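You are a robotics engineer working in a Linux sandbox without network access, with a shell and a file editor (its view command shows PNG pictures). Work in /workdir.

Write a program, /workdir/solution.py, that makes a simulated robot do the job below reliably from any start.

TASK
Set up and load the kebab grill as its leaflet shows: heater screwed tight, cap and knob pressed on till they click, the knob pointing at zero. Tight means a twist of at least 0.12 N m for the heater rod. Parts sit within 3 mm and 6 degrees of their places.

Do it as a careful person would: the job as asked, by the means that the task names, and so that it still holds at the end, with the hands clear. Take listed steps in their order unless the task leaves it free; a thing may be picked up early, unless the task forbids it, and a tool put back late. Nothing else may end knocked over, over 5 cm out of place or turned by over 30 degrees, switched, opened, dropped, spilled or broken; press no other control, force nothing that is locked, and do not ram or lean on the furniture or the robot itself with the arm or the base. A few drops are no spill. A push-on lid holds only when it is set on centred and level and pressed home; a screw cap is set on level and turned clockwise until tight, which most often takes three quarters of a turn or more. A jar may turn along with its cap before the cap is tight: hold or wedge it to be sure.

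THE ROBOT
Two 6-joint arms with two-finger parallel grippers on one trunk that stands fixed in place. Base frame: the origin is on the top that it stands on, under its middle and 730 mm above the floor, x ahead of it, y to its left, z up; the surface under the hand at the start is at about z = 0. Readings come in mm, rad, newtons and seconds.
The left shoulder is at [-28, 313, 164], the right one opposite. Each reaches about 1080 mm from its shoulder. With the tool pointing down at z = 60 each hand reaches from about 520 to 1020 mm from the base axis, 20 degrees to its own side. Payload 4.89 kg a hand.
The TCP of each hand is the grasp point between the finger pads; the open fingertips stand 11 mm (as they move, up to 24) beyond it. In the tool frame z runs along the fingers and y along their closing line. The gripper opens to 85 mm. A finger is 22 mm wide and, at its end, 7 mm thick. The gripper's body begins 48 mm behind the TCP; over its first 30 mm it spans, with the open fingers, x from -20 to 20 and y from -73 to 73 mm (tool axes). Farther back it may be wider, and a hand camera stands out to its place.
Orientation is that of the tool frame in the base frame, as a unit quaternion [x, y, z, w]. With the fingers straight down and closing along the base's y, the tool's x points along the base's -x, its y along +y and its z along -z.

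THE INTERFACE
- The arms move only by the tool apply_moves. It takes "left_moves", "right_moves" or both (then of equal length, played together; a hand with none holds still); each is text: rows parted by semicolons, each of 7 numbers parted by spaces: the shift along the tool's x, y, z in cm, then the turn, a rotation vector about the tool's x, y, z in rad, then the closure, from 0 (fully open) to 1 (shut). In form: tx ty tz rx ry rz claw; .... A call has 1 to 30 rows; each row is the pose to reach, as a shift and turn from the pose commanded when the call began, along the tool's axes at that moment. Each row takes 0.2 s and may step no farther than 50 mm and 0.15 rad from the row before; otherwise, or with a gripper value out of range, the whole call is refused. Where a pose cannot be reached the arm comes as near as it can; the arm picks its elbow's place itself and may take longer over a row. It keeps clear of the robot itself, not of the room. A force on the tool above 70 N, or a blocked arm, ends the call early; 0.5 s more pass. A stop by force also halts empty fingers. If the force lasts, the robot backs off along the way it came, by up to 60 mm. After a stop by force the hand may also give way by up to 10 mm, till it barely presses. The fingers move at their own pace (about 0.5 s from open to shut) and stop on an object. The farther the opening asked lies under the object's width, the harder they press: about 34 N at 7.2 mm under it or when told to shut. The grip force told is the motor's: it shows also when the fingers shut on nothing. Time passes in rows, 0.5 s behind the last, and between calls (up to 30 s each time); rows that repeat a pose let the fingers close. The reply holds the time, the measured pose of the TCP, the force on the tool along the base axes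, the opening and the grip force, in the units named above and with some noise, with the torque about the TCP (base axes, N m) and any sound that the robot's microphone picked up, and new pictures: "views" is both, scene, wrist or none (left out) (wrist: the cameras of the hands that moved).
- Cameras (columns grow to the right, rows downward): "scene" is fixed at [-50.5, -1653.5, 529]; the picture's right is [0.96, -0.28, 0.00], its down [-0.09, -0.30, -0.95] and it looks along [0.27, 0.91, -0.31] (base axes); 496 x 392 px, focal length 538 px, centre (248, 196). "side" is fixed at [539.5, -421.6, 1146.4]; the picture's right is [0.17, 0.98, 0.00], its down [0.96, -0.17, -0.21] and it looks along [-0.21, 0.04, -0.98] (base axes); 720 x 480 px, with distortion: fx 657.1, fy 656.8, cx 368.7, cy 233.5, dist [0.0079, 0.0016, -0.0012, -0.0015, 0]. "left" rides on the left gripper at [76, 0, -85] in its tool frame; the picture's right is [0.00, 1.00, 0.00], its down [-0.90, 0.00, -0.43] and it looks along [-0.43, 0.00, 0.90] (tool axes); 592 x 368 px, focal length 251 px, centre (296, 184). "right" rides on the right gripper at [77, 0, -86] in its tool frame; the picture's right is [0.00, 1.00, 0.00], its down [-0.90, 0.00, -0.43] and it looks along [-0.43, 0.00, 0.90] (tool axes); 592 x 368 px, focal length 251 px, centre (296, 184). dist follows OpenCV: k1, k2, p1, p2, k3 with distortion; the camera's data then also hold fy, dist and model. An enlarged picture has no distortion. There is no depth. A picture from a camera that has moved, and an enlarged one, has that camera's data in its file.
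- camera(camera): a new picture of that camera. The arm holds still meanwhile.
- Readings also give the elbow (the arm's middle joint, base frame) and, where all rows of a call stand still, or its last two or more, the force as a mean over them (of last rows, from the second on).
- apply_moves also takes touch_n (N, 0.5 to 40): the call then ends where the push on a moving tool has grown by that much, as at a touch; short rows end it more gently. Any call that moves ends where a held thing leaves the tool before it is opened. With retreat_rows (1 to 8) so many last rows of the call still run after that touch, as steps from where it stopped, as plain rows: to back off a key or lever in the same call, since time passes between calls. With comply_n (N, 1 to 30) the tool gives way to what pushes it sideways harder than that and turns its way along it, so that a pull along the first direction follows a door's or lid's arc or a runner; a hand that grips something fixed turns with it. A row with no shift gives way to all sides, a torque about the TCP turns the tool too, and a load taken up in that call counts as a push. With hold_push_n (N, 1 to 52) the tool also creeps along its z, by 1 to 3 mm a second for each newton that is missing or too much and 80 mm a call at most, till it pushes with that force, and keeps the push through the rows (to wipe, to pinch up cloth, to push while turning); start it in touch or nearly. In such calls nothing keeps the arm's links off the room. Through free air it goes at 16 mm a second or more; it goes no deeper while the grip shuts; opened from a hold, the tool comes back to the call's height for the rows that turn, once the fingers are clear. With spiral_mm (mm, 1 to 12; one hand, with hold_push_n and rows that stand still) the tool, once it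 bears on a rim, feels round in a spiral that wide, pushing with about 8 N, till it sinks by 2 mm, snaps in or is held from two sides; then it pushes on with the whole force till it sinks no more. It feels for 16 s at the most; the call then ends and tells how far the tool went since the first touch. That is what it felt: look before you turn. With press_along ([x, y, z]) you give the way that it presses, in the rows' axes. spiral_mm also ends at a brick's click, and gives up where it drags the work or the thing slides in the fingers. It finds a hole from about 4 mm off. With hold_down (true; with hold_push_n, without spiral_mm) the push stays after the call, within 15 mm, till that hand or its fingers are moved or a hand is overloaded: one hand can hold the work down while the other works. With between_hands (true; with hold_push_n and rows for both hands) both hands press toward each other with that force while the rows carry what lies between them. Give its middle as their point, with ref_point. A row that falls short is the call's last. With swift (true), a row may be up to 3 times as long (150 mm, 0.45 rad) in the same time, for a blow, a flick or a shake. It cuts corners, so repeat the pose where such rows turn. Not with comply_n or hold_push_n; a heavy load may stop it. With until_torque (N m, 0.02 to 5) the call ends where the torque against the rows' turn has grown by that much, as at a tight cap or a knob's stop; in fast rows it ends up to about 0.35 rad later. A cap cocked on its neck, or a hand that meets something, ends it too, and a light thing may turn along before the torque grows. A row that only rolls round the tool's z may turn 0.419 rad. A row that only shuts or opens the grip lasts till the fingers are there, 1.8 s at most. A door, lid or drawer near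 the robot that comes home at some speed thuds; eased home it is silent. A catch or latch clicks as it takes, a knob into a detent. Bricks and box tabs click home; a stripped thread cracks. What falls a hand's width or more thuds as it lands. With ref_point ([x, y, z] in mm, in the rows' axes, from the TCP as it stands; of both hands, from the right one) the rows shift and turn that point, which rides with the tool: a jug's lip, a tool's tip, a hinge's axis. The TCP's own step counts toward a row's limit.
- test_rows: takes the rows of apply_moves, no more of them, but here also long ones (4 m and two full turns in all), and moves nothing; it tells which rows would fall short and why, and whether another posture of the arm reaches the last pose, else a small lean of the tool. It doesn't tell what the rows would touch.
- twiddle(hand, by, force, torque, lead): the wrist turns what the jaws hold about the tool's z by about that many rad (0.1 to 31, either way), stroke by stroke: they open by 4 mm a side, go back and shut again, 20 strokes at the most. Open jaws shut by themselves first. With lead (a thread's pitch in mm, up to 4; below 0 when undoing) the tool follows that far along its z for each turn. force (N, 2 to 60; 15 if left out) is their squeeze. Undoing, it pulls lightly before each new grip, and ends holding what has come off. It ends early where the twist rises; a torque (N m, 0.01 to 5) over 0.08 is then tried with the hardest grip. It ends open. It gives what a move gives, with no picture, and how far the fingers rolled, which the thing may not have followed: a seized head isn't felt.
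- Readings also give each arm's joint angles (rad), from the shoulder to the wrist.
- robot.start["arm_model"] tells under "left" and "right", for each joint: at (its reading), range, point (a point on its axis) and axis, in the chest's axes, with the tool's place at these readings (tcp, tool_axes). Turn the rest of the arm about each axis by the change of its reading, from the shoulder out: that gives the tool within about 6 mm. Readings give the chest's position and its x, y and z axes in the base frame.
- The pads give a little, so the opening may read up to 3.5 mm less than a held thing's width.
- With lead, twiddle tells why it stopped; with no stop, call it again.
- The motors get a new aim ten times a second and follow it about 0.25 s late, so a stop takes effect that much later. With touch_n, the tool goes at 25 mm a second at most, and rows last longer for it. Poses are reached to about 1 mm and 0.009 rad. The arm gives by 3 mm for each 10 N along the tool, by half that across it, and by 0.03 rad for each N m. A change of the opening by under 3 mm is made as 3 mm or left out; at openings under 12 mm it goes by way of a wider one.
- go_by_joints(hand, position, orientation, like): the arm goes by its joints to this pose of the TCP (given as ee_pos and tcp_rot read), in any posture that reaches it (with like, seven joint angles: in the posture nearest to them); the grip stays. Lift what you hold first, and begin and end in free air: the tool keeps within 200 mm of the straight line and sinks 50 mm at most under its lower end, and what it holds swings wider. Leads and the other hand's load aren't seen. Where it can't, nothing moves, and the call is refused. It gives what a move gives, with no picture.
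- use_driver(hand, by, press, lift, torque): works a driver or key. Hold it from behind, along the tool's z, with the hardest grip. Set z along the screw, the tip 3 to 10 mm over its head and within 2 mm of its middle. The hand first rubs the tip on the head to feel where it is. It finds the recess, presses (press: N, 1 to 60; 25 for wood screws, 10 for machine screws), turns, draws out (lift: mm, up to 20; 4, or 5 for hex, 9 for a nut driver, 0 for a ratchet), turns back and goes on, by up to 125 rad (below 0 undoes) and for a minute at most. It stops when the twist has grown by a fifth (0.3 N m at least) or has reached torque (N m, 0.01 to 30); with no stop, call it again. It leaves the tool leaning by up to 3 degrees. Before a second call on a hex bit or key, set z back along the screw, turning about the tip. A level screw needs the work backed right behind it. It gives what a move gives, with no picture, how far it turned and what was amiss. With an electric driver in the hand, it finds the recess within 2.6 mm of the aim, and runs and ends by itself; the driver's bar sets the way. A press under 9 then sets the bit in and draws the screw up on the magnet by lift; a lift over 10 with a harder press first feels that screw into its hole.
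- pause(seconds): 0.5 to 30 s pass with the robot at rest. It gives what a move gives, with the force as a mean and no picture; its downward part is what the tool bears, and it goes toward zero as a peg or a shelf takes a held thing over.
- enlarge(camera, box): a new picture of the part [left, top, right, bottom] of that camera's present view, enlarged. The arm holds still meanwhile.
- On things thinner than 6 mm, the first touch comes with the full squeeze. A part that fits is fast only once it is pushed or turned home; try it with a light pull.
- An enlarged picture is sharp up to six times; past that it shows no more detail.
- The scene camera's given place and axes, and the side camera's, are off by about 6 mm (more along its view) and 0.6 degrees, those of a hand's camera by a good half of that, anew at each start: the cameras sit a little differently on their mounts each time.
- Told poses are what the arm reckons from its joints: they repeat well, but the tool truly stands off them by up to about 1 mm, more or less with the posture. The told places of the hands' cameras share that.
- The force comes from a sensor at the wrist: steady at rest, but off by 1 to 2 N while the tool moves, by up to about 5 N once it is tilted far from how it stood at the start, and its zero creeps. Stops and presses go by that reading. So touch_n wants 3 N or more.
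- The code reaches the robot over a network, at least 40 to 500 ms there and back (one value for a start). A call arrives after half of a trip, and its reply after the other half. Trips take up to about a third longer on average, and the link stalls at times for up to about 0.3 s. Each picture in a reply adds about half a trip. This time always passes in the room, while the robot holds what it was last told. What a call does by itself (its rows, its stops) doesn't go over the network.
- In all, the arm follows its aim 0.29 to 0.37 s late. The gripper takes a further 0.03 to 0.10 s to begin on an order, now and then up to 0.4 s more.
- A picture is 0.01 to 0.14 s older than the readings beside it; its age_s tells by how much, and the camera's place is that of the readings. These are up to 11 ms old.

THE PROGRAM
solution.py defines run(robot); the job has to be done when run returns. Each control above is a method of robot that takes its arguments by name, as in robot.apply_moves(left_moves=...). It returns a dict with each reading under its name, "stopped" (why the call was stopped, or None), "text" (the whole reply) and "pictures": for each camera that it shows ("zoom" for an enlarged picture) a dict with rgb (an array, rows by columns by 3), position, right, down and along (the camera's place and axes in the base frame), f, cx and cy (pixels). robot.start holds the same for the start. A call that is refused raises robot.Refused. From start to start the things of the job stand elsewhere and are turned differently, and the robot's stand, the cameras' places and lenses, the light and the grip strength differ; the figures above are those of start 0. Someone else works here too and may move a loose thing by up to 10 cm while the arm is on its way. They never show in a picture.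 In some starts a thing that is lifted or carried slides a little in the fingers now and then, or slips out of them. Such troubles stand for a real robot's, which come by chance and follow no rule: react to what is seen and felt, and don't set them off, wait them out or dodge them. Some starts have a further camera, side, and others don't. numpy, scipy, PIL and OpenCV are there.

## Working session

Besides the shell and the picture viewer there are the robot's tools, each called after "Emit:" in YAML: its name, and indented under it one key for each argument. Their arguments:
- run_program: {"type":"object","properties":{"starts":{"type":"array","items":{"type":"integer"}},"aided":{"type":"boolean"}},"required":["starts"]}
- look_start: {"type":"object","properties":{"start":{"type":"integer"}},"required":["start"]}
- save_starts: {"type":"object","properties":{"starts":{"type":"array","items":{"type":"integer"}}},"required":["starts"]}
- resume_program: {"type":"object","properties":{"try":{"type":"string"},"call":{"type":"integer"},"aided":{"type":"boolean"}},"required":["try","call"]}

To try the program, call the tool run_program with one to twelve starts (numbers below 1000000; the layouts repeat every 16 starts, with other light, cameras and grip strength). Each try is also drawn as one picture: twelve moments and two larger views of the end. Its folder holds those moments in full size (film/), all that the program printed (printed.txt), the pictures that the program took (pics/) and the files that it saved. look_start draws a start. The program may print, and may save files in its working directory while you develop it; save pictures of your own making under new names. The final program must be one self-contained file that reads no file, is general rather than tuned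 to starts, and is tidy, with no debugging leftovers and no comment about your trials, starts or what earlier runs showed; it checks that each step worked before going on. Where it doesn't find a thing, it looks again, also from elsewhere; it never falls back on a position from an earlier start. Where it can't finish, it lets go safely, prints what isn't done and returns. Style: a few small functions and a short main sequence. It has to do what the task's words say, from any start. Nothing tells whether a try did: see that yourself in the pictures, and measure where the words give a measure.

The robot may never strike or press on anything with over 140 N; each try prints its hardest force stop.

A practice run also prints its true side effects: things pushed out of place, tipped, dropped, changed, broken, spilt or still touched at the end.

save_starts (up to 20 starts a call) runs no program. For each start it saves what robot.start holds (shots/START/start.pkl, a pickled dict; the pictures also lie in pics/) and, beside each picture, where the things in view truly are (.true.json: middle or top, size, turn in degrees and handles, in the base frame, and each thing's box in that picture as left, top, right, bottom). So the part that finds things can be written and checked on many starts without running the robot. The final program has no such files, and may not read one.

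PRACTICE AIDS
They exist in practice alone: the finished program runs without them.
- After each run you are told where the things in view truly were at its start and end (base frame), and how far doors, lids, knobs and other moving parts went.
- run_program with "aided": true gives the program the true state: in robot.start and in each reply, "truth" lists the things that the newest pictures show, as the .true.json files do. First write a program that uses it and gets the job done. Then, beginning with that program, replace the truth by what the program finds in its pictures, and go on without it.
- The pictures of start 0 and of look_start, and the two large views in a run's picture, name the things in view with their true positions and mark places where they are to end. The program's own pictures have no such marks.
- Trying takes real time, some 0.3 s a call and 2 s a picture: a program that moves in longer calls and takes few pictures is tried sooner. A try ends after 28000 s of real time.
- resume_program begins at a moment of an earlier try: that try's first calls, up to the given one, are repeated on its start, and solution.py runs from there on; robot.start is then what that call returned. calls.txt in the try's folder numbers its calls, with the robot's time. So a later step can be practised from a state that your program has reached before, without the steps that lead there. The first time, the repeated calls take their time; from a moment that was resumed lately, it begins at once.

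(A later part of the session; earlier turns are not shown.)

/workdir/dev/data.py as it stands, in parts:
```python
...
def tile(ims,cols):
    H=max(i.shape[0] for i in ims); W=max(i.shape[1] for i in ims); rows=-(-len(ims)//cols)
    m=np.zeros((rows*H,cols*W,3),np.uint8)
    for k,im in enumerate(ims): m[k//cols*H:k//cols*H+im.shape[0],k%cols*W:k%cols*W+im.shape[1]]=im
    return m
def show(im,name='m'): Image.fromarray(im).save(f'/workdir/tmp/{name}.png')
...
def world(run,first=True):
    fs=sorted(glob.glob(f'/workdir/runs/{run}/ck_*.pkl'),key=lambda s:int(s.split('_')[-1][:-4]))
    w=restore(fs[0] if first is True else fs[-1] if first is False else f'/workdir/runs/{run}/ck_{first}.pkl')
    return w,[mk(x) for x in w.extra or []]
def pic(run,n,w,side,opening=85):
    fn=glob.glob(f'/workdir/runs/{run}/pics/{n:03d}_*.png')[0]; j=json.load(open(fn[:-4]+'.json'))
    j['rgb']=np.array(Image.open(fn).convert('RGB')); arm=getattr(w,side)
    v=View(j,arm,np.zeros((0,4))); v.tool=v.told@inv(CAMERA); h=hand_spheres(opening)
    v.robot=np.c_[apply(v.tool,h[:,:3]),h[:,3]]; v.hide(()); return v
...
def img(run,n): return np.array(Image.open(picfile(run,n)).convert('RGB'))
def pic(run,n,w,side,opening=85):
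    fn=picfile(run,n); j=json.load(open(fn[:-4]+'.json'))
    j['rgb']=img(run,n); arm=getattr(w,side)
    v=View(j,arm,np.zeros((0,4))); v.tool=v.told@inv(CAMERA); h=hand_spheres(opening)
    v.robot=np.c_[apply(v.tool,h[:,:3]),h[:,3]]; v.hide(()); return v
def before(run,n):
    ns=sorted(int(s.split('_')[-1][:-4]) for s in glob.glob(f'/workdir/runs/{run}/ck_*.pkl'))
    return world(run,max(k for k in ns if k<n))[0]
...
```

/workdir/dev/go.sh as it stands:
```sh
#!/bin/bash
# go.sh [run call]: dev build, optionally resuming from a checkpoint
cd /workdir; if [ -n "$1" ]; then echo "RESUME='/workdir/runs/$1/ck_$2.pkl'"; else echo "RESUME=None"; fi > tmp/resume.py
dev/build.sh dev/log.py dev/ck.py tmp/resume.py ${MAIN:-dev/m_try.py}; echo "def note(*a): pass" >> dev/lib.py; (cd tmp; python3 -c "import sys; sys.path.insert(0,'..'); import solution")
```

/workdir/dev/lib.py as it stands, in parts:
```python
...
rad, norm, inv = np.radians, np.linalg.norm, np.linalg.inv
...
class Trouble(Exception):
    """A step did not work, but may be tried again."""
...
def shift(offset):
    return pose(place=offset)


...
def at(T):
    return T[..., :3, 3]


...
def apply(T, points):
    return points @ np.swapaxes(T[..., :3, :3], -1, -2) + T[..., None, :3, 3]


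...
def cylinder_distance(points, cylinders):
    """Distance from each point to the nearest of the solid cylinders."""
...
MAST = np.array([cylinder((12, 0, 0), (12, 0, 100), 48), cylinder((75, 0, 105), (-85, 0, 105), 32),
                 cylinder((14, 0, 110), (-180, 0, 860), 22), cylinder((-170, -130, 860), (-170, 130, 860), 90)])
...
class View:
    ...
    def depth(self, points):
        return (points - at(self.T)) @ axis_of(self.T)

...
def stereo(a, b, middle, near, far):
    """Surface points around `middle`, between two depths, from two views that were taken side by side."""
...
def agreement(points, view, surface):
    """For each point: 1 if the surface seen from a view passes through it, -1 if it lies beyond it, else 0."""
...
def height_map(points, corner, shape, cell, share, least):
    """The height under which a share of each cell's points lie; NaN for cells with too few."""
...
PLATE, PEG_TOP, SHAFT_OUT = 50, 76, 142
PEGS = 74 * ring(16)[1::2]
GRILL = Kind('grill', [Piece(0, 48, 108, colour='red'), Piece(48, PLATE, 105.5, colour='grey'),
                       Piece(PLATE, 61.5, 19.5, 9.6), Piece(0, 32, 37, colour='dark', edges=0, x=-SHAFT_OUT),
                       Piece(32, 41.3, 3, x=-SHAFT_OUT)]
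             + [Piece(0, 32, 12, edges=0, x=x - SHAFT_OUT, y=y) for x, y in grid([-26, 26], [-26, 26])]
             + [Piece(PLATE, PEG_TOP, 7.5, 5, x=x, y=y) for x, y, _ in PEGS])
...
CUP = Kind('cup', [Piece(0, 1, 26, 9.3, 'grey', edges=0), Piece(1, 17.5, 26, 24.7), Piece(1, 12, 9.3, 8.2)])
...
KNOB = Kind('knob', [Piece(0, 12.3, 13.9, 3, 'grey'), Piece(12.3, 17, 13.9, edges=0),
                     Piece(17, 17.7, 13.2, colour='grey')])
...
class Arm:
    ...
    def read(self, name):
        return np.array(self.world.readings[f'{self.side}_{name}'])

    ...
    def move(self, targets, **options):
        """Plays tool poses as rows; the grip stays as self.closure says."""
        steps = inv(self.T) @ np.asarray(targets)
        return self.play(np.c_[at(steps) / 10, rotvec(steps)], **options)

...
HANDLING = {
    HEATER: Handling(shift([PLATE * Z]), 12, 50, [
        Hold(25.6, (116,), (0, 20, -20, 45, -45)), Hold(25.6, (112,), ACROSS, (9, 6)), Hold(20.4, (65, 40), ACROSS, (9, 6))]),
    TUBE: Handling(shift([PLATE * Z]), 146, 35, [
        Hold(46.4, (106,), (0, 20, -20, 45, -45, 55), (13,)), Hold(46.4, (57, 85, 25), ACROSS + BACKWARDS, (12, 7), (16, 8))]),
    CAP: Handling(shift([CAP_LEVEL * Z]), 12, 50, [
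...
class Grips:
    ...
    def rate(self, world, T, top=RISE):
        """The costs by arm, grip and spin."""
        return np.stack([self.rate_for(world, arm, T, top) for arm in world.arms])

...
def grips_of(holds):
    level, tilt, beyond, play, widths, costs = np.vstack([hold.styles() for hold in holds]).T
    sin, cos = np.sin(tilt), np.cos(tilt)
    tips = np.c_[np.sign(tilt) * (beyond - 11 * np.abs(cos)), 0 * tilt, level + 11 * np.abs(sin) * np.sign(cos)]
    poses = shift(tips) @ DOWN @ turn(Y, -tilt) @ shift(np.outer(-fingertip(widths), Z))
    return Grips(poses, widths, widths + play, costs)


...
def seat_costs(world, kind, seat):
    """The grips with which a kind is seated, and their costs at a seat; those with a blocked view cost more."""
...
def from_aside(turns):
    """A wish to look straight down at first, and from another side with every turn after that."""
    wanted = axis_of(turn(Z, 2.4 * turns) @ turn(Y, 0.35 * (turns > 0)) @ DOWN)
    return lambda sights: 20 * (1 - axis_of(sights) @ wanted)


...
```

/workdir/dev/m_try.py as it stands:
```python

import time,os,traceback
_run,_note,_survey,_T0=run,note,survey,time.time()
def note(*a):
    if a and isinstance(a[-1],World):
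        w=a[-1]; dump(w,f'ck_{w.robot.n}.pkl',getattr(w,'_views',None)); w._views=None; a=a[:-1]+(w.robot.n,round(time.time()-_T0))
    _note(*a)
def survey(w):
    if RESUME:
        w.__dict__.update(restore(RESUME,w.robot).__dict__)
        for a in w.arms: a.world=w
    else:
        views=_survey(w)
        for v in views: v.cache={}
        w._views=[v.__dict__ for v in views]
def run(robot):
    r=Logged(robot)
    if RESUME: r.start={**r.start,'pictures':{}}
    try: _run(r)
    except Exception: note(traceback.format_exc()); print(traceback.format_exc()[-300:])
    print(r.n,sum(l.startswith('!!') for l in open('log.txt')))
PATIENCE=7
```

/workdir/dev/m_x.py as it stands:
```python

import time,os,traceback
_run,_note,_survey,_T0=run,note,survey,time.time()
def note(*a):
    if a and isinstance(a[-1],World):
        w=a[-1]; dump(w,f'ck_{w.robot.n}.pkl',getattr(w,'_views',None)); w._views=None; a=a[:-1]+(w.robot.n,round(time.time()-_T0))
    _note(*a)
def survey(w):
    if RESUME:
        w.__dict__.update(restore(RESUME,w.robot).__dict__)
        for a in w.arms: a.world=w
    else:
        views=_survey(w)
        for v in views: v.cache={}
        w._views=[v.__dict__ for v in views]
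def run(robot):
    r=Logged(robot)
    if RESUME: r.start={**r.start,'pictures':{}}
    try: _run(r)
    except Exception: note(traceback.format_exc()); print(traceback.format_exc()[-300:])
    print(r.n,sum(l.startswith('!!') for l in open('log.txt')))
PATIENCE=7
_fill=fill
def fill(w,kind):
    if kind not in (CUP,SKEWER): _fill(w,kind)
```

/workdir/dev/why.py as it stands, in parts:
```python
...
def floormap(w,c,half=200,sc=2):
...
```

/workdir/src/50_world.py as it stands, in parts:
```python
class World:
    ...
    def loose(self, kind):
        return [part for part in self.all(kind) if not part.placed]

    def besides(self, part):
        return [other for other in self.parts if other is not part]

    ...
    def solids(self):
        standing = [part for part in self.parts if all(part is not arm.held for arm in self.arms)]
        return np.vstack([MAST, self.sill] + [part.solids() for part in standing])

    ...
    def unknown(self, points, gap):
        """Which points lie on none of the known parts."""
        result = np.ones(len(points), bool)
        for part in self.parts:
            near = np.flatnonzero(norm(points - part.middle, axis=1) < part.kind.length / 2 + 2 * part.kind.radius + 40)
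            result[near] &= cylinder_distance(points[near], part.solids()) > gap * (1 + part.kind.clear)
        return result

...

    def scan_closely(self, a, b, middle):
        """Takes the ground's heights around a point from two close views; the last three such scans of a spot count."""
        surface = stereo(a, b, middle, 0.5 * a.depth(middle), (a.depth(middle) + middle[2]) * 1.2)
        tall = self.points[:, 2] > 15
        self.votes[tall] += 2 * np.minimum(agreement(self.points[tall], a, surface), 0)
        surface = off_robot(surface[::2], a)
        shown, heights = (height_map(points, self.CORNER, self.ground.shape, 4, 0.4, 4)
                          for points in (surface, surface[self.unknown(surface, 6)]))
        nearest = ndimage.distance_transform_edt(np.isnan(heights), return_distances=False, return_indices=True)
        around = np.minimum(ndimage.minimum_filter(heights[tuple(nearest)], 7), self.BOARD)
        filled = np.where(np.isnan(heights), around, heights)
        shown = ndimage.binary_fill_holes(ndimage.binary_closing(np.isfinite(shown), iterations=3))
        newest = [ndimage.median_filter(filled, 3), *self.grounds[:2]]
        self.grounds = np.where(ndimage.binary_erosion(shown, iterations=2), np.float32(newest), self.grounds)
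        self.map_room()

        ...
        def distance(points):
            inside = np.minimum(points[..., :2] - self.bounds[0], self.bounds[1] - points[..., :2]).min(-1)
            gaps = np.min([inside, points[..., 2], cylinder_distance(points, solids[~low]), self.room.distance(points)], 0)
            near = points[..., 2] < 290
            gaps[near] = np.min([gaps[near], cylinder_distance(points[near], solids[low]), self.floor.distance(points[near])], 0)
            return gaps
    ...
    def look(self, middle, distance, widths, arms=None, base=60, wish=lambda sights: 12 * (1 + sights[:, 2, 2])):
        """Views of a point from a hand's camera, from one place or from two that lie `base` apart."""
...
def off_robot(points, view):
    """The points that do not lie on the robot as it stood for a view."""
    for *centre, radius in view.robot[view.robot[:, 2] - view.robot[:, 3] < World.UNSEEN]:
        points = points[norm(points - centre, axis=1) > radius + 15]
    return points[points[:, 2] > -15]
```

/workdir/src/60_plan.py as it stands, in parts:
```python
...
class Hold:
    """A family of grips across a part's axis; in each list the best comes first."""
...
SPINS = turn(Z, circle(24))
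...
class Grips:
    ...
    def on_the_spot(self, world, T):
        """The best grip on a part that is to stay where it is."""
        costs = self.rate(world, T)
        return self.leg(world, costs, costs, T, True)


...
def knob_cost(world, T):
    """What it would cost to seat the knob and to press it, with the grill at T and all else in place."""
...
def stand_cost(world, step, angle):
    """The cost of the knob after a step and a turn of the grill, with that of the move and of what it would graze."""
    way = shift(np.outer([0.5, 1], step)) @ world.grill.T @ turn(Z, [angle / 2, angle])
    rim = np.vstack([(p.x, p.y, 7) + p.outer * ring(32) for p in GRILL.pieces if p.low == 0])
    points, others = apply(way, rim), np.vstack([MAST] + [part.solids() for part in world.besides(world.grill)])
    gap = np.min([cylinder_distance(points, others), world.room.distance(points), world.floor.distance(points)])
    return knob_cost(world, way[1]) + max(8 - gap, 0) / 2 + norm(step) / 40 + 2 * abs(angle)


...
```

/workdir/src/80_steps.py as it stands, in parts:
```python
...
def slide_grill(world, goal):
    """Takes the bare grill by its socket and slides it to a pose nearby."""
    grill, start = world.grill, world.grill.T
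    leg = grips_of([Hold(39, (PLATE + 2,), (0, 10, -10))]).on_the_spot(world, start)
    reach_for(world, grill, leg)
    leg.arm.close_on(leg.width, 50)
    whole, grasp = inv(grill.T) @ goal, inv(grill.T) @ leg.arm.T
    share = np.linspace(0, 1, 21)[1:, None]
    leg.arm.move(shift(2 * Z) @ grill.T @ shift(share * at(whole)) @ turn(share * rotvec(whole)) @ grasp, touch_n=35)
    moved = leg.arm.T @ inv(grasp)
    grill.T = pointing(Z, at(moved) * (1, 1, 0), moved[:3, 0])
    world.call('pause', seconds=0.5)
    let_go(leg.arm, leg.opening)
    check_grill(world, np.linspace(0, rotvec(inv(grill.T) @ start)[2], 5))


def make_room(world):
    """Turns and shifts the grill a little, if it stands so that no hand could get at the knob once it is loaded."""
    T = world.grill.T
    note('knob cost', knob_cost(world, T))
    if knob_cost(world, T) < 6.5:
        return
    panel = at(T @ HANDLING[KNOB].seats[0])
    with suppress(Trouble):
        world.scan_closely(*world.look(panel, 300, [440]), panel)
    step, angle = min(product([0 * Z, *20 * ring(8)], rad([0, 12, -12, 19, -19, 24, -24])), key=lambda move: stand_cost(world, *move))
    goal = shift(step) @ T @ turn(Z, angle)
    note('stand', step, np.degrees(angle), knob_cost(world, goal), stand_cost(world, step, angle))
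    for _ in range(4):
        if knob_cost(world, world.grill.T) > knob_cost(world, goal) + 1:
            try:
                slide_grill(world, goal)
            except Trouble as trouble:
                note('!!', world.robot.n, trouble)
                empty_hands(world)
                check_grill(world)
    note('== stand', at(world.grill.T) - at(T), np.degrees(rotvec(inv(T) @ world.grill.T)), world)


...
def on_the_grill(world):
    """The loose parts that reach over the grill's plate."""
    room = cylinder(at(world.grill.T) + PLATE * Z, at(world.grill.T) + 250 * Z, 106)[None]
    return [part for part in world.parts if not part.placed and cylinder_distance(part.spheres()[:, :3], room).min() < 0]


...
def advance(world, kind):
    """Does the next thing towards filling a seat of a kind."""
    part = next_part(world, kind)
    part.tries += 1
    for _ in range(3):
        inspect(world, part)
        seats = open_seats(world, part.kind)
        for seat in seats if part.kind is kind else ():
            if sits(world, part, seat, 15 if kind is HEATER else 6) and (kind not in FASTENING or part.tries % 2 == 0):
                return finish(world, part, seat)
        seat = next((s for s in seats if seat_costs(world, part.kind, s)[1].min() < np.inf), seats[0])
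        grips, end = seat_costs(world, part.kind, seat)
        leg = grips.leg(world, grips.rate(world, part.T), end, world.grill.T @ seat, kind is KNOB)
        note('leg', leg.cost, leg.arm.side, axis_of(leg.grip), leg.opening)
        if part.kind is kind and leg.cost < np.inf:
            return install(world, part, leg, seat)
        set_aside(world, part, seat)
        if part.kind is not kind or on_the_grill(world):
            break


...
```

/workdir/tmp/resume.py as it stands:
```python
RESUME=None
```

```bash
cd /workdir; cat dev/s.sh dev/t.sh; grep -v "^#" runs/037_start19/log.txt | tail -32 | cut -c1-170
```

```text
#!/bin/bash
# s.sh run-prefix: troubles of each try
for r in /workdir/runs/$1*; do echo "$(basename $r): $(grep -E '^== stock' $r/log.txt | cut -c10-27) relays $(grep -c '^relay' $r/log.txt) last $(grep '^==' $r/log.txt | tail -1)"; grep -E '^(!!|again|Traceback)|heard: thud' $r/log.txt | sed -E 's/^(#[0-9]+).*heard: thud.*/\1 THUD/; s/the (left|right) arm was held up: stopped in row [0-9]+ \([a-z ]*\): /\1 HELD /; s/; the commanded.*//; s/^!! //; s/the //g' | cut -c1-70 | uniq -c | sed -E 's/^ +1 //; s/^ +([0-9]+) /\1x /' | tr '\n' ';' | cut -c1-${W:-700}; echo; done
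#!/bin/bash
# t.sh run from [to]: terse trace
awk -v a=$2 -v b=${3:-99999} '/^#/{n=substr($1,2)+0} n>=a&&n<=b&&/^(!!|==|relay|leg|inspect|look_for|again|mark|grill)/' /workdir/runs/$1/log.txt | sed -E 's/, /,/g; s/np.float64//g; s/array//g; s/([0-9]{2,})\.[0-9]+/\1/g; s/(\.[0-9])[0-9]+/\1/g; s/-0\.0/0/g; s/\.0\b//g; s/inspect /i /; s/skewer/sk/; s/ moved.*//; s/leg inf.*/INF/' | tr '\n' ';' | cut -c1-${W:-1500}; echo
grill 0.41 [0.32, 0.48, 0.0] -0.15
  rest 0.64 0.63 0.17 [-0.06, -0.0, 1.0]
  rest 0.64 0.63 0.33 [-0.07, -0.0, 1.0]
  rest 0.61 0.55 -4.67 [0.35, -0.01, -0.94]
inspect cup [403.29, -17.13, 0.0] [0.0, 0.0, 1.0] 0.7 moved 0.23
leg inf left [0.21, 0.0, -0.98] 66.0
!! 489 no way to move the cup
== cup 1 489 1145
grill 0.3 [0.17, -0.23, 0.0] -0.52
  rest 0.74 0.74 0.19 [0.04, -0.03, 1.0]
  rest 0.75 0.74 -0.14 [0.06, -0.05, 1.0]
  rest 0.67 0.59 -4.96 [-0.24, 0.09, -0.97]
inspect cup [403.21, -17.44, 0.0] [0.0, 0.0, 1.0] 0.82 moved 0.33
leg inf left [0.21, 0.0, -0.98] 66.0
!! 502 no way to move the cup
== cup 1 502 1168
grill 0.41 [0.05, 0.59, 0.0] -0.15
  rest 0.76 0.75 -0.24 [0.05, 0.02, 1.0]
  rest 0.76 0.75 -0.39 [0.04, 0.02, 1.0]
  rest 0.67 0.58 -6.78 [-0.26, 0.12, -0.96]
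inspect cup [403.48, -17.24, 0.0] [0.0, 0.0, 1.0] 0.84 moved 0.34
leg inf left [0.21, 0.0, -0.98] 66.0
!! 512 no way to move the cup
== cup 1 512 1185
grill 0.43 [0.15, 0.72, 0.0] -0.18
  rest 0.6 0.58 0.42 [-0.0, -0.03, 1.0]
  rest 0.6 0.58 0.63 [-0.01, -0.04, 1.0]
  rest 0.53 0.35 -4.24 [0.02, -0.18, -0.98]
inspect cup [402.97, -17.48, 0.0] [0.0, 0.0, 1.0] 0.66 moved 0.56
leg inf left [0.21, 0.0, -0.98] 66.0
!! 522 no way to move the cup
== cup 1 522 1200
```

```bash
cd /workdir; python3 - <<'E'
def sub(fn,a,b,n=1):
    s=open(fn).read(); assert s.count(a)>=1,(fn,a); open(fn,'w').write(s.replace(a,b) if n==0 else s.replace(a,b,n))
sub('src/50_world.py','''        nearest = ndimage.distance_transform_edt(np.isnan(heights)''','''        below = ndimage.map_coordinates(shown, (self.points[:, :2] - self.CORNER).T / 4, order=0, cval=np.nan)
        self.votes[(self.votes == 2) & (self.points[:, 2] > below + 150)] = 0
        nearest = ndimage.distance_transform_edt(np.isnan(heights)''')
sub('src/50_world.py','''        """Takes the ground's heights around a point from two close views; the last three such scans of a spot count."""''','''        """Takes the ground's heights around a point from two close views; the last three such scans of a spot count.

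        Points of the room that these views see through, or doubtful ones that float over what they show, lose votes."""''')
sub('src/80_steps.py','''        seat = next((s for s in seats if seat_costs(world, part.kind, s)[1].min() < np.inf), seats[0])
        grips, end = seat_costs(world, part.kind, seat)
''','''        seat = next((s for s in seats if seat_costs(world, part.kind, s)[1].min() < np.inf), seats[0])
        grips, end = seat_costs(world, part.kind, seat)
        if part.kind is kind and end.min() == np.inf and not on_the_grill(world):
            world.scan_closely(*world.look(at(world.grill.T @ seat), 330, [500], wish=from_aside(part.tries)), at(world.grill.T @ seat))
            raise Trouble(f"the {kind.name}'s seat is out of reach")
''')
E
dev/go.sh; grep -E "^#(50[3-9]|51[0-2]) " runs/037_start19/log.txt | cut -c1-100; cat > dev/_a.py <<'E'
from why import *
run='037_start19'; w=before(run,503)
calls=[int(m[1]) for l in open(f'/workdir/runs/{run}/log.txt') if (m:=re.match(r'#(\d+) enlarge',l)) and 503<=int(m[1])<=512]
cup=w.loose(CUP)[0]; print(calls,grips_of(HANDLING[CUP].holds[:1]).rate(w,cup.T).min())
vs=[pic(run,n,w,'left') for n in calls[-2:]]
k=(w.points[:,2]>250)&(norm(w.points[:,:2]-[403,-65],axis=1)<60); print((w.votes[k]>=2).sum(),np.unique(w.votes[k]),(w.votes>=2).sum())
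w.scan_closely(*vs,cup.middle); print((w.votes[k]>=2).sum(),(w.votes>=2).sum(),grips_of(HANDLING[CUP].holds[:1]).rate(w,cup.T).min())
E
cd dev; python3 _a.py
```

```text
#503 apply_moves left  rows=7 last=[3.37 1.63 -6.50 -0.00 0.00 0.00 0.00] t=1117.6 p=[487.9, -18.8, 
#504 apply_moves left  rows=15 last=[13.92 -32.58 -9.95 0.82 0.08 -0.80 0.00] t=1121.4 p=[401.8, -36
#505 pause  {'seconds': 0.5} | 
#506 enlarge left {'box': [120, 25, 470, 243]} | 
#507 apply_moves left  rows=17 last=[-32.97 9.93 -2.37 -0.78 0.24 1.35 0.00] t=1128.7 p=[477.7, -70.
#508 pause  {'seconds': 0.5} | 
#509 enlarge left {'box': [214, 63, 441, 204]} | 
#510 apply_moves left  rows=4 last=[0.02 6.10 -0.11 -0.00 0.01 0.01 0.00] t=1131.5 p=[507.2, -17.0, 
#511 pause  {'seconds': 0.5} | 
#512 enlarge left {'box': [151, 66, 376, 206]} | 
[506, 509, 512] inf
476 [2.] 315449
154 315123 0.5557322611579761
```

```bash
cd /workdir; python3 - <<'E'
def sub(fn,a,b,n=1):
    s=open(fn).read(); assert s.count(a)>=1,(fn,a); open(fn,'w').write(s.replace(a,b) if n==0 else s.replace(a,b,n))
sub('src/50_world.py','''    def scan_closely(self, a, b, middle):
        """Takes the ground's heights around a point from two close views; the last three such scans of a spot count.

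        Points of the room that these views see through, or doubtful ones that float over what they show, lose votes."""
        surface = stereo(a, b, middle, 0.5 * a.depth(middle), (a.depth(middle) + middle[2]) * 1.2)
        tall = self.points[:, 2] > 15
        self.votes[tall] += 2 * np.minimum(agreement(self.points[tall], a, surface), 0)
        surface = off_robot(surface[::2], a)
''','''    def see_through(self, a, b, middle):
        """Gives the surface that two more views show, and takes votes from the room's points in front of it."""
        surface = stereo(a, b, middle, 0.5 * a.depth(middle), (a.depth(middle) + middle[2]) * 1.2)
        tall = self.points[:, 2] > 15
        self.votes[tall] += 2 * np.minimum(agreement(self.points[tall], a, surface), 0)
        return off_robot(surface[::2], a)

    def scan_closely(self, a, b, middle):
        """Takes the ground's heights around a point from two close views; the last three such scans of a spot count.

        Doubtful points of the room that float high above this ground are struck off."""
        surface = self.see_through(a, b, middle)
''')
sub('src/80_steps.py','''            world.scan_closely(*world.look(at(world.grill.T @ seat), 330, [500], wish=from_aside(part.tries)), at(world.grill.T @ seat))
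''','')
sub('src/80_steps.py','''    part.tries += 1
    for _ in range(3):
''','''    part.tries += 1
    if part.tries > 2:
        middle = part.middle if part.tries % 2 else world.grill.middle
        world.see_through(*world.look(middle, 520, [760], wish=from_aside(part.tries)), middle)
    for _ in range(3):
''')
E
MAIN=dev/m_x.py dev/go.sh
```

```text
(no output)
```

```bash
cd /workdir; python3 - <<'E'
def sub(fn,a,b,n=1):
    s=open(fn).read(); assert s.count(a)>=1,(fn,a); open(fn,'w').write(s.replace(a,b) if n==0 else s.replace(a,b,n))
sub('src/80_steps.py','''        world.see_through(*world.look(middle, 520, [760], wish=from_aside(part.tries)), middle)
''','''        with suppress(Trouble):
            world.see_through(*world.look(middle, 520, [760], wish=from_aside(part.tries)), middle)
''')
E
cp dev/m_try.py dev/m_y.py; echo "def fill(w,kind): pass" >> dev/m_y.py; MAIN=dev/m_y.py dev/go.sh
```

```text
(no output)
```

Emit:
run_program:
  starts: [26,23]

```text
start 26: the program ran to its end; ended at 309 s after 130 calls; force stops 0; side effects: none; picture: runs/040_start26/film.png
truly, at the start (base frame, mm): grill base middle [293.0, -445.0, 38.0], turned -90.0 degrees; drip cup middle [19.0, -282.0, 9.0], turned 70.0 degrees; lamb skewer middle [100.0, -572.0, 15.0], turned 123.0 degrees; drip cup middle [206.0, -278.0, 19.0], turned -162.0 degrees; lamb skewer middle [139.0, -822.0, 22.0], turned 131.0 degrees; drip cup middle [270.0, -32.0, 19.0], turned 38.0 degrees; lamb skewer middle [118.0, -730.0, 15.0], turned -13.0 degrees; drip cup middle [420.0, -3.0, 9.0], turned 93.0 degrees; lamb skewer middle [319.0, -632.0, 21.0], turned -137.0 degrees; drip cup middle [84.0, -99.0, 9.0], turned -10.0 degrees; lamb skewer middle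 [233.0, -596.0, 38.0], turned 141.0 degrees; drip cup middle [277.0, -163.0, 19.0], turned 36.0 degrees; lamb skewer middle [381.0, -713.0, 15.0], turned 109.0 degrees; drip cup middle [172.0, -10.0, 14.0], turned -178.0 degrees; lamb skewer middle [173.0, -886.0, 16.0], turned 120.0 degrees; drip cup middle [282.0, -294.0, 19.0], turned -98.0 degrees
truly, at the end (base frame, mm): grill base middle [310.0, -419.0, 38.0], turned -111.0 degrees; drip cup middle [19.0, -282.0, 9.0], turned 70.0 degrees; lamb skewer middle [100.0, -572.0, 15.0], turned 123.0 degrees; drip cup middle [206.0, -278.0, 19.0], turned -162.0 degrees; lamb skewer middle [139.0, -822.0, 22.0], turned 131.0 degrees; drip cup middle [270.0, -32.0, 19.0], turned 38.0 degrees; lamb skewer middle [118.0, -730.0, 15.0], turned -13.0 degrees; drip cup middle [420.0, -3.0, 9.0], turned 93.0 degrees; lamb skewer middle [319.0, -632.0, 21.0], turned -137.0 degrees; drip cup middle [84.0, -99.0, 9.0], turned -10.0 degrees; lamb skewer middle [228.0, -593.0, 25.0], turned 162.0 degrees; drip cup middle [277.0, -163.0, 19.0], turned 36.0 degrees; lamb skewer middle [381.0, -713.0, 15.0], turned 109.0 degrees; drip cup middle [172.0, -10.0, 14.0], turned -178.0 degrees; lamb skewer middle [173.0, -886.0, 16.0], turned 120.0 degrees; drip cup middle [282.0, -294.0, 19.0], turned -98.0 degrees
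Not in place: 1 x heater, 1 x tube, 1 x cap, 8 x cup, 8 x skewer, 1 x knob.
130 0

start 23: the program ran to its end; ended at 387 s after 167 calls; force stops 0; side effects: none; picture: runs/040_start23/film.png
truly, at the start (base frame, mm): grill base middle [349.0, -499.0, 38.0], turned -89.0 degrees; drip cup middle [237.0, -325.0, 19.0], turned 90.0 degrees; lamb skewer middle [162.0, -908.0, 15.0], turned -98.0 degrees; drip cup middle [332.0, -340.0, 19.0], turned 94.0 degrees; lamb skewer middle [225.0, -781.0, 29.0], turned 142.0 degrees; drip cup middle [333.0, -22.0, 9.0], turned 110.0 degrees; lamb skewer middle [365.0, -830.0, 15.0], turned 173.0 degrees; drip cup middle [317.0, -198.0, 19.0], turned -27.0 degrees; lamb skewer middle [176.0, -754.0, 32.0], turned 120.0 degrees; drip cup middle [528.0, -137.0, 9.0], turned -79.0 degrees; lamb skewer middle [361.0, -726.0, 21.0], turned -45.0 degrees; drip cup middle [460.0, -43.0, 9.0], turned -16.0 degrees; lamb skewer middle [118.0, -707.0, 15.0], turned 20.0 degrees; drip cup middle [211.0, -140.0, 19.0], turned 148.0 degrees; lamb skewer middle [430.0, -726.0, 15.0], turned -23.0 degrees; drip cup middle [333.0, -100.0, 19.0], turned -3.0 degrees
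truly, at the end (base frame, mm): grill base middle [346.0, -492.0, 38.0], turned -102.0 degrees; drip cup middle [237.0, -325.0, 19.0], turned 90.0 degrees; lamb skewer middle [162.0, -908.0, 15.0], turned -98.0 degrees; drip cup middle [332.0, -340.0, 19.0], turned 94.0 degrees; lamb skewer middle [225.0, -781.0, 29.0], turned 142.0 degrees; drip cup middle [333.0, -22.0, 9.0], turned 110.0 degrees; lamb skewer middle [365.0, -830.0, 15.0], turned 173.0 degrees; drip cup middle [317.0, -198.0, 19.0], turned -27.0 degrees; lamb skewer middle [176.0, -754.0, 32.0], turned 120.0 degrees; drip cup middle [528.0, -137.0, 9.0], turned -79.0 degrees; lamb skewer middle [361.0, -726.0, 21.0], turned -45.0 degrees; drip cup middle [460.0, -43.0, 9.0], turned -16.0 degrees; lamb skewer middle [118.0, -707.0, 15.0], turned 20.0 degrees; drip cup middle [211.0, -140.0, 19.0], turned 148.0 degrees; lamb skewer middle [430.0, -726.0, 15.0], turned -23.0 degrees; drip cup middle [333.0, -100.0, 19.0], turned -3.0 degrees
Not in place: 1 x heater, 1 x tube, 1 x cap, 8 x cup, 8 x skewer, 1 x knob.
167 0
```

```bash
cd /workdir; sed -n '/^knob cost/,$p' runs/040_start26/log.txt | grep -v "pause\|enlarge" | sed -E 's/q=\[[^]]*\]//; s/apply_moves//' | cut -c1-230 | head -32; echo;  sed -n '/^knob cost/,$p' runs/040_start23/log.txt | grep -v "^#" | cut -c1-200; sed -n '/^knob cost/,$p' runs/040_start23/log.txt | grep -A2 "touch_n': 35" | sed -E 's/q=\[[^]]*\]//; s/apply_moves//' | cut -c1-250
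```

```text
knob cost inf
#89  left  rows=8 last=[7.24 4.43 -5.23 -0.09 0.22 -0.56 0.00] t=211.6 p=[236.8, -412.8, 228.9]  F=[-0.1, 0.1, 0.0] M=[-0.02, -0.02, -0.02] o=84.8 g=0.0 | 
#92  left  rows=4 last=[0.12 5.99 -0.02 -0.00 0.00 -0.00 0.00] t=214.2 p=[184.0, -384.6, 228.5]  F=[-0.2, -0.3, 0.0] M=[0.05, -0.04, -0.02] o=84.8 g=0.1 | 
stand [14.14, 14.14, 0.0] -24.0 2.5 8.84
#95  left  rows=1 last=[0.00 0.00 0.00 0.00 0.00 0.00 0.35] t=228.9 p=[184.1, -384.5, 228.7]  F=[-0.2, -0.6, 0.1] M=[0.07, -0.03, -0.03] o=54.8 g=0.0 | 
#96  left  rows=20 last=[-3.90 -15.06 7.02 -0.08 -0.26 2.10 0.35] t=233.6 p=[325.0, -441.7, 150.1]  F=[-0.8, 0.1, -0.1] M=[-0.02, -0.1, 0.0] o=54.8 g=0.1 | 
check grill 0.53 [-0.37, -0.0, 0.0]
#99  left {'touch_n': 6} rows=11 last=[0.94 -0.05 5.39 -0.00 0.00 0.01 0.35] t=237.9 p=[323.8, -442.3, 96.1]  F=[-0.4, 0.3, 0.2] M=[-0.04, -0.03, -0.01] o=54.8 g=0.0 | 
#100  left {'touch_n': 4} rows=11 last=[0.34 0.01 2.01 0.00 0.01 -0.00 0.35] t=240.8 p=[324.7, -442.3, 76.2]  F=[-0.5, 0.2, 0.3] M=[-0.02, -0.05, 0.0] o=54.8 g=0.0 | 
#101  left  rows=1 last=[0.00 0.00 0.00 0.00 0.00 0.00 0.48] t=241.8 p=[324.7, -442.3, 76.1]  F=[-0.4, 0.0, 0.2] M=[0.01, -0.04, 0.0] o=43.9 g=0.0 | 
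#102  left  rows=1 last=[0.00 0.00 0.00 0.00 0.00 0.00 0.52] t=242.7 p=[323.8, -442.6, 75.9]  F=[-2.4, -1.4, 0.4] M=[-0.02, 0.03, -0.01] o=41.2 g=1.0 | 
#103  left  rows=1 last=[0.00 0.00 0.00 0.00 0.00 0.00 0.67] t=243.7 p=[323.5, -442.8, 76.0]  F=[-2.9, -1.0, -0.1] M=[-0.13, 0.22, -0.2] o=40.4 g=42.1 | 
#104  left {'touch_n': 35} rows=20 last=[0.47 2.09 -0.30 0.07 0.00 0.41 0.67] t=248.4 p=[338.6, -428.3, 76.5]  F=[-2.6, -5.0, -1.5] M=[0.04, 0.15, 0.52] o=39.1 g=41.9 | 
#106  left  rows=1 last=[0.00 0.00 0.00 0.00 0.00 0.00 0.35] t=250.5 p=[340.3, -427.3, 77.6]  F=[-0.7, -0.4, -0.3] M=[0.04, -0.08, 0.0] o=55.2 g=0.1 | 
#107  left  rows=7 last=[-1.24 -0.01 -7.40 0.00 0.00 -0.00 0.35] t=252.6 p=[340.1, -427.4, 152.5]  F=[-0.4, -0.3, -0.5] M=[0.03, -0.05, -0.01] o=55.2 g=0.0 | 
#108  left  rows=28 last=[1.95 0.43 -18.07 0.13 0.03 -3.04 0.35] t=258.9 p=[340.1, -378.0, 328.2]  F=[-0.4, -0.4, -0.3] M=[0.04, -0.05, -0.02] o=55.2 g=0.0 | 
#109  left  rows=1 last=[0.00 0.00 0.00 0.00 0.00 0.00 0.00] t=260.0 p=[340.1, -378.0, 328.2]  F=[-0.3, -0.3, -0.4] M=[0.03, -0.03, -0.02] o=85.2 g=0.1 | 
grill 0.42 [-0.23, -1.56, 0.0] 14.91
#112  left  rows=1 last=[0.00 0.00 0.00 0.00 0.00 0.00 0.35] t=263.9 p=[340.1, -378.0, 328.2]  F=[-0.3, -0.2, -0.4] M=[0.01, -0.04, -0.02] o=55.2 g=0.0 | 
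#113  left  rows=28 last=[0.52 0.09 18.48 -0.12 -0.04 3.02 0.35] t=270.2 p=[339.0, -429.2, 149.8]  F=[-0.1, -0.3, -0.4] M=[0.02, -0.01, -0.01] o=55.2 g=0.2 | 
check grill 0.5 [0.62, 0.53, 0.0]
#116  left {'touch_n': 6} rows=11 last=[0.93 0.09 5.35 -0.00 -0.00 0.00 0.35] t=274.4 p=[339.4, -429.0, 96.4]  F=[-0.5, -0.4, 0.4] M=[0.06, -0.07, 0.01] o=55.2 g=0.1 | 
#117  left {'touch_n': 4} rows=11 last=[0.35 0.01 2.04 0.00 0.00 -0.01 0.35] t=277.3 p=[340.2, -429.4, 75.9]  F=[-0.2, 0.0, -0.1] M=[-0.02, -0.02, 0.0] o=55.2 g=0.2 | 
#118  left  rows=1 last=[0.00 0.00 0.00 0.00 0.00 0.00 0.48] t=278.4 p=[340.2, -429.4, 75.9]  F=[-0.4, 0.1, 0.0] M=[-0.02, -0.05, 0.0] o=43.9 g=0.0 | 
#119  left  rows=1 last=[0.00 0.00 0.00 0.00 0.00 0.00 0.52] t=279.8 p=[340.0, -429.4, 75.8]  F=[-1.2, -0.3, 0.2] M=[0.03, 0.01, -0.01] o=41.2 g=0.7 | 
#120  left  rows=1 last=[0.00 0.00 0.00 0.00 0.00 0.00 0.67] t=280.8 p=[338.9, -429.5, 75.8]  F=[-3.4, -0.3, 0.6] M=[0.04, -0.09, -0.06] o=39.1 g=41.7 | 
#121  left {'touch_n': 35} rows=20 last=[0.10 0.11 -0.22 0.05 0.00 0.28 0.67] t=285.5 p=[340.5, -428.1, 75.8]  F=[-3.3, -0.6, -2.5] M=[0.1, 0.06, 0.41] o=39.6 g=41.6 | 
#123  left  rows=1 last=[0.00 0.00 0.00 0.00 0.00 0.00 0.35] t=287.6 p=[340.9, -428.3, 77.5]  F=[-0.2, -0.6, -0.2] M=[0.06, -0.02, -0.03] o=55.2 g=0.1 | 
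#124  left  rows=7 last=[-1.26 0.00 -7.39 0.00 -0.00 -0.00 0.35] t=289.6 p=[340.7, -427.9, 152.2]  F=[-0.2, -0.5, -0.5] M=[0.05, -0.03, -0.02] o=55.2 g=0.1 | 
#125  left  rows=19 last=[-1.40 -4.88 -17.54 -0.08 0.28 1.95 0.35] t=294.2 p=[296.3, -403.9, 327.5]  F=[-0.4, -0.1, -0.8] M=[0.01, -0.05, -0.03] o=55.2 g=0.1 | 
#126  left  rows=1 last=[0.00 0.00 0.00 0.00 0.00 0.00 0.00] t=295.3 p=[296.2, -403.9, 327.5]  F=[-0.5, -0.2, -0.7] M=[0.03, -0.07, -0.01] o=85.2 g=0.1 | 
grill 0.43 [0.33, 0.36, 0.0] 1.75

knob cost 7.42
stand [0.0, 0.0, 0.0] -24.0 2.47 8.31
check grill 0.47 [-0.21, -0.01, 0.0]
grill 0.38 [-0.45, -0.3, 0.0] 14.5
check grill 0.48 [0.73, -0.27, 0.0]
grill 0.38 [-0.76, -1.46, 0.0] 14.13
check grill 0.46 [0.74, 0.02, 0.0]
grill 0.38 [-0.62, -0.45, 0.0] 12.57
check grill 0.47 [0.83, -0.07, 0.0]
grill 0.37 [-1.37, -0.83, 0.0] 10.79
== stand [-3.83, -0.2, 0.0] [0.0, 0.0, -13.15] 165 399
#107  right {'touch_n': 35} rows=20 last=[-0.02 -0.03 -0.20 -0.00 -0.00 0.42 0.63] t=274.2 p=[379.1, -499.8, 75.3]  F=[-1.1, -1.1, -5.1] M=[-0.16, -0.28, 0.34] o=39.1 g=59.5 | 
#108 pause  {'seconds': 0.5} | 
#109  right  rows=1 last=[0.00 0.00 0.00 0.00 0.00 0.00 0.35] t=276.6 p=[379.1, -499.9, 76.3]  F=[-0.1, 0.3, -0.5] M=[-0.05, 0.0, -0.01] o=54.7 g=0.1 | 
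--
#124  right {'touch_n': 35} rows=20 last=[0.03 0.12 -0.20 0.00 -0.00 0.27 0.63] t=305.2 p=[379.0, -498.5, 74.9]  F=[-4.0, 1.0, -2.5] M=[0.02, 0.06, 0.36] o=39.1 g=54.0 | 
#125 pause  {'seconds': 0.5} | 
#126  right  rows=1 last=[0.00 0.00 0.00 0.00 0.00 0.00 0.35] t=308.0 p=[379.0, -498.6, 75.0]  F=[-0.3, 0.3, -0.7] M=[-0.05, -0.02, -0.01] o=54.7 g=0.0 | 
--
#141  right {'touch_n': 35} rows=20 last=[0.04 0.18 -0.20 0.00 -0.00 0.26 0.63] t=336.7 p=[379.0, -499.0, 75.3]  F=[-6.5, 0.7, -1.0] M=[-0.14, -0.11, -0.04] o=39.5 g=57.7 | 
#142 pause  {'seconds': 0.5} | 
#143  right  rows=1 last=[0.00 0.00 0.00 0.00 0.00 0.00 0.35] t=339.8 p=[379.1, -498.9, 75.4]  F=[-0.6, 0.8, -0.7] M=[-0.12, -0.07, -0.02] o=55.3 g=0.0 | 
--
#158  right {'touch_n': 35} rows=20 last=[0.06 0.20 -0.20 0.00 -0.00 0.22 0.63] t=368.4 p=[378.3, -498.2, 75.1]  F=[-7.3, 1.9, -1.5] M=[0.11, 0.02, -0.13] o=39.5 g=50.5 | 
#159 pause  {'seconds': 0.5} | 
#160  right  rows=1 last=[0.00 0.00 0.00 0.00 0.00 0.00 0.35] t=371.1 p=[378.4, -498.3, 75.1]  F=[-0.9, -0.3, 0.4] M=[0.04, -0.1, 0.0] o=55.7 g=0.1 | 
```

```bash
cd /workdir; cat > dev/_a.py <<'E'
from why import *
ims=[]
for run in ['040_start26','040_start23']:
    w,_=world(run,False); ims.append(floormap(w,at(w.grill.T),220,1)); 
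    calls=[int(m[1]) for l in open(f'/workdir/runs/{run}/log.txt') if (m:=re.match(r'#(\d+) enlarge',l))]
    ims.append(img(run,[c for c in calls if c>88][0])); ims.append(img(run,calls[-1]))
show(tile(ims,3))
E
cd dev; python3 _a.py
```

```text
(no output)
```

View /workdir/tmp/m.png

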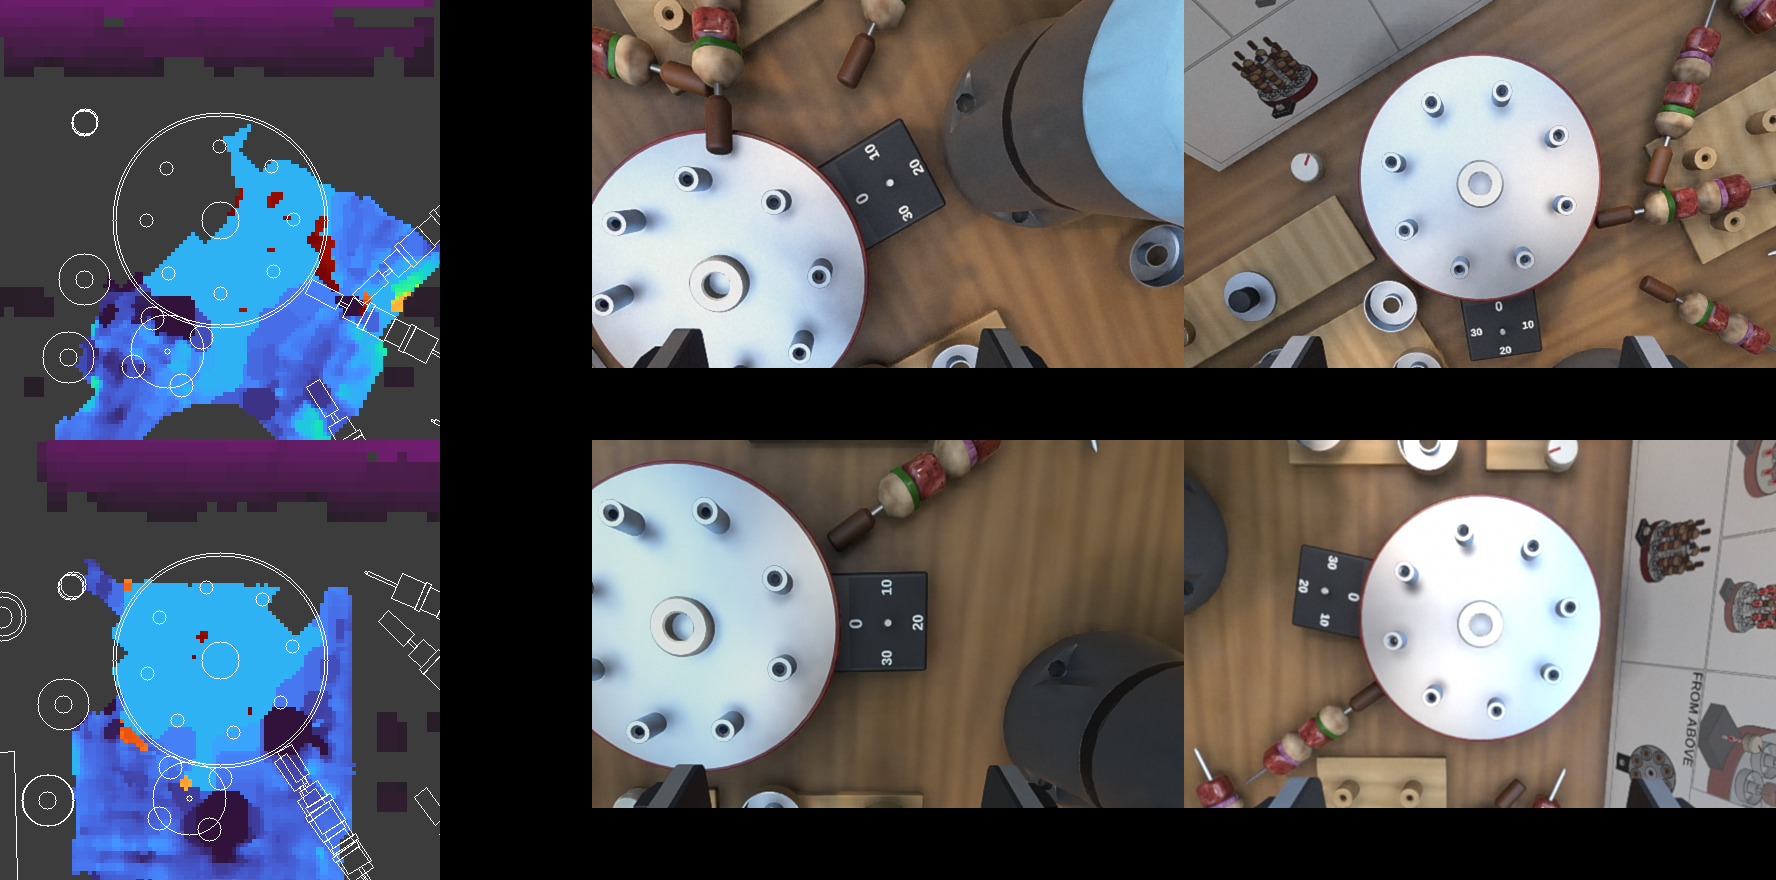

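```bash
cd /workdir; python3 - <<'E'
def sub(fn,a,b,n=1):
    s=open(fn).read(); assert s.count(a)>=1,(fn,a); open(fn,'w').write(s.replace(a,b) if n==0 else s.replace(a,b,n))
sub('src/50_world.py','''        shown, heights = (height_map(points, self.CORNER, self.ground.shape, 4, 0.4, 4)
                          for points in (surface, surface[self.unknown(surface, 6)]))
''','''        bare = surface[self.unknown(surface, 6) & (norm((surface - self.grill.middle)[:, :2], axis=1) > GRILL.radius + 8)]
        shown, heights = (height_map(points, self.CORNER, self.ground.shape, 4, 0.4, 4) for points in (surface, bare))
''')
sub('src/60_plan.py','''    points, others = apply(way, rim), np.vstack([MAST] + [part.solids() for part in world.besides(world.grill)])
    gap = np.min([cylinder_distance(points, others), world.room.distance(points), world.floor.distance(points)])
    return knob_cost(world, way[1]) + max(8 - gap, 0) / 2 + norm(step) / 40 + 2 * abs(angle)
''','''    points, others = apply(way, rim), np.vstack([MAST] + [part.solids() for part in world.besides(world.grill)])
    gaps = np.minimum(cylinder_distance(points, others), world.room.distance(points))
    return knob_cost(world, way[1]) + np.maximum(8 - gaps, 0).sum() / 10 + norm(step) / 40 + 2 * abs(angle)
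''')
sub('src/80_steps.py','''    """Takes the bare grill by its socket and slides it to a pose nearby."""
    grill, start = world.grill, world.grill.T
    leg = grips_of([Hold(39, (PLATE + 2,), (0, 10, -10))]).on_the_spot(world, start)
''','''    """Takes the bare grill by two of its pegs and slides it to a pose nearby."""
    grill, start = world.grill, world.grill.T
    grips = grips_of([Hold(2 * PEGS[0, 1] + 15, (PLATE + 6,), (0,), (11,), (13,))])
    grips.poses = shift(PEGS[0] * X) @ grips.poses
    costs = np.where(np.arange(len(SPINS)) % 3, np.inf, grips.rate(world, start))
    leg = grips.leg(world, costs, costs, start, True)
''')
sub('src/80_steps.py','''    panel = at(T @ HANDLING[KNOB].seats[0])
    with suppress(Trouble):
        world.scan_closely(*world.look(panel, 300, [440]), panel)
''','')
sub('src/80_steps.py','''leg.arm.move(shift(2 * Z) @ grill.T @''','''leg.arm.move(grill.T @''')
E
MAIN=dev/m_y.py dev/go.sh
```

```text
(no output)
```

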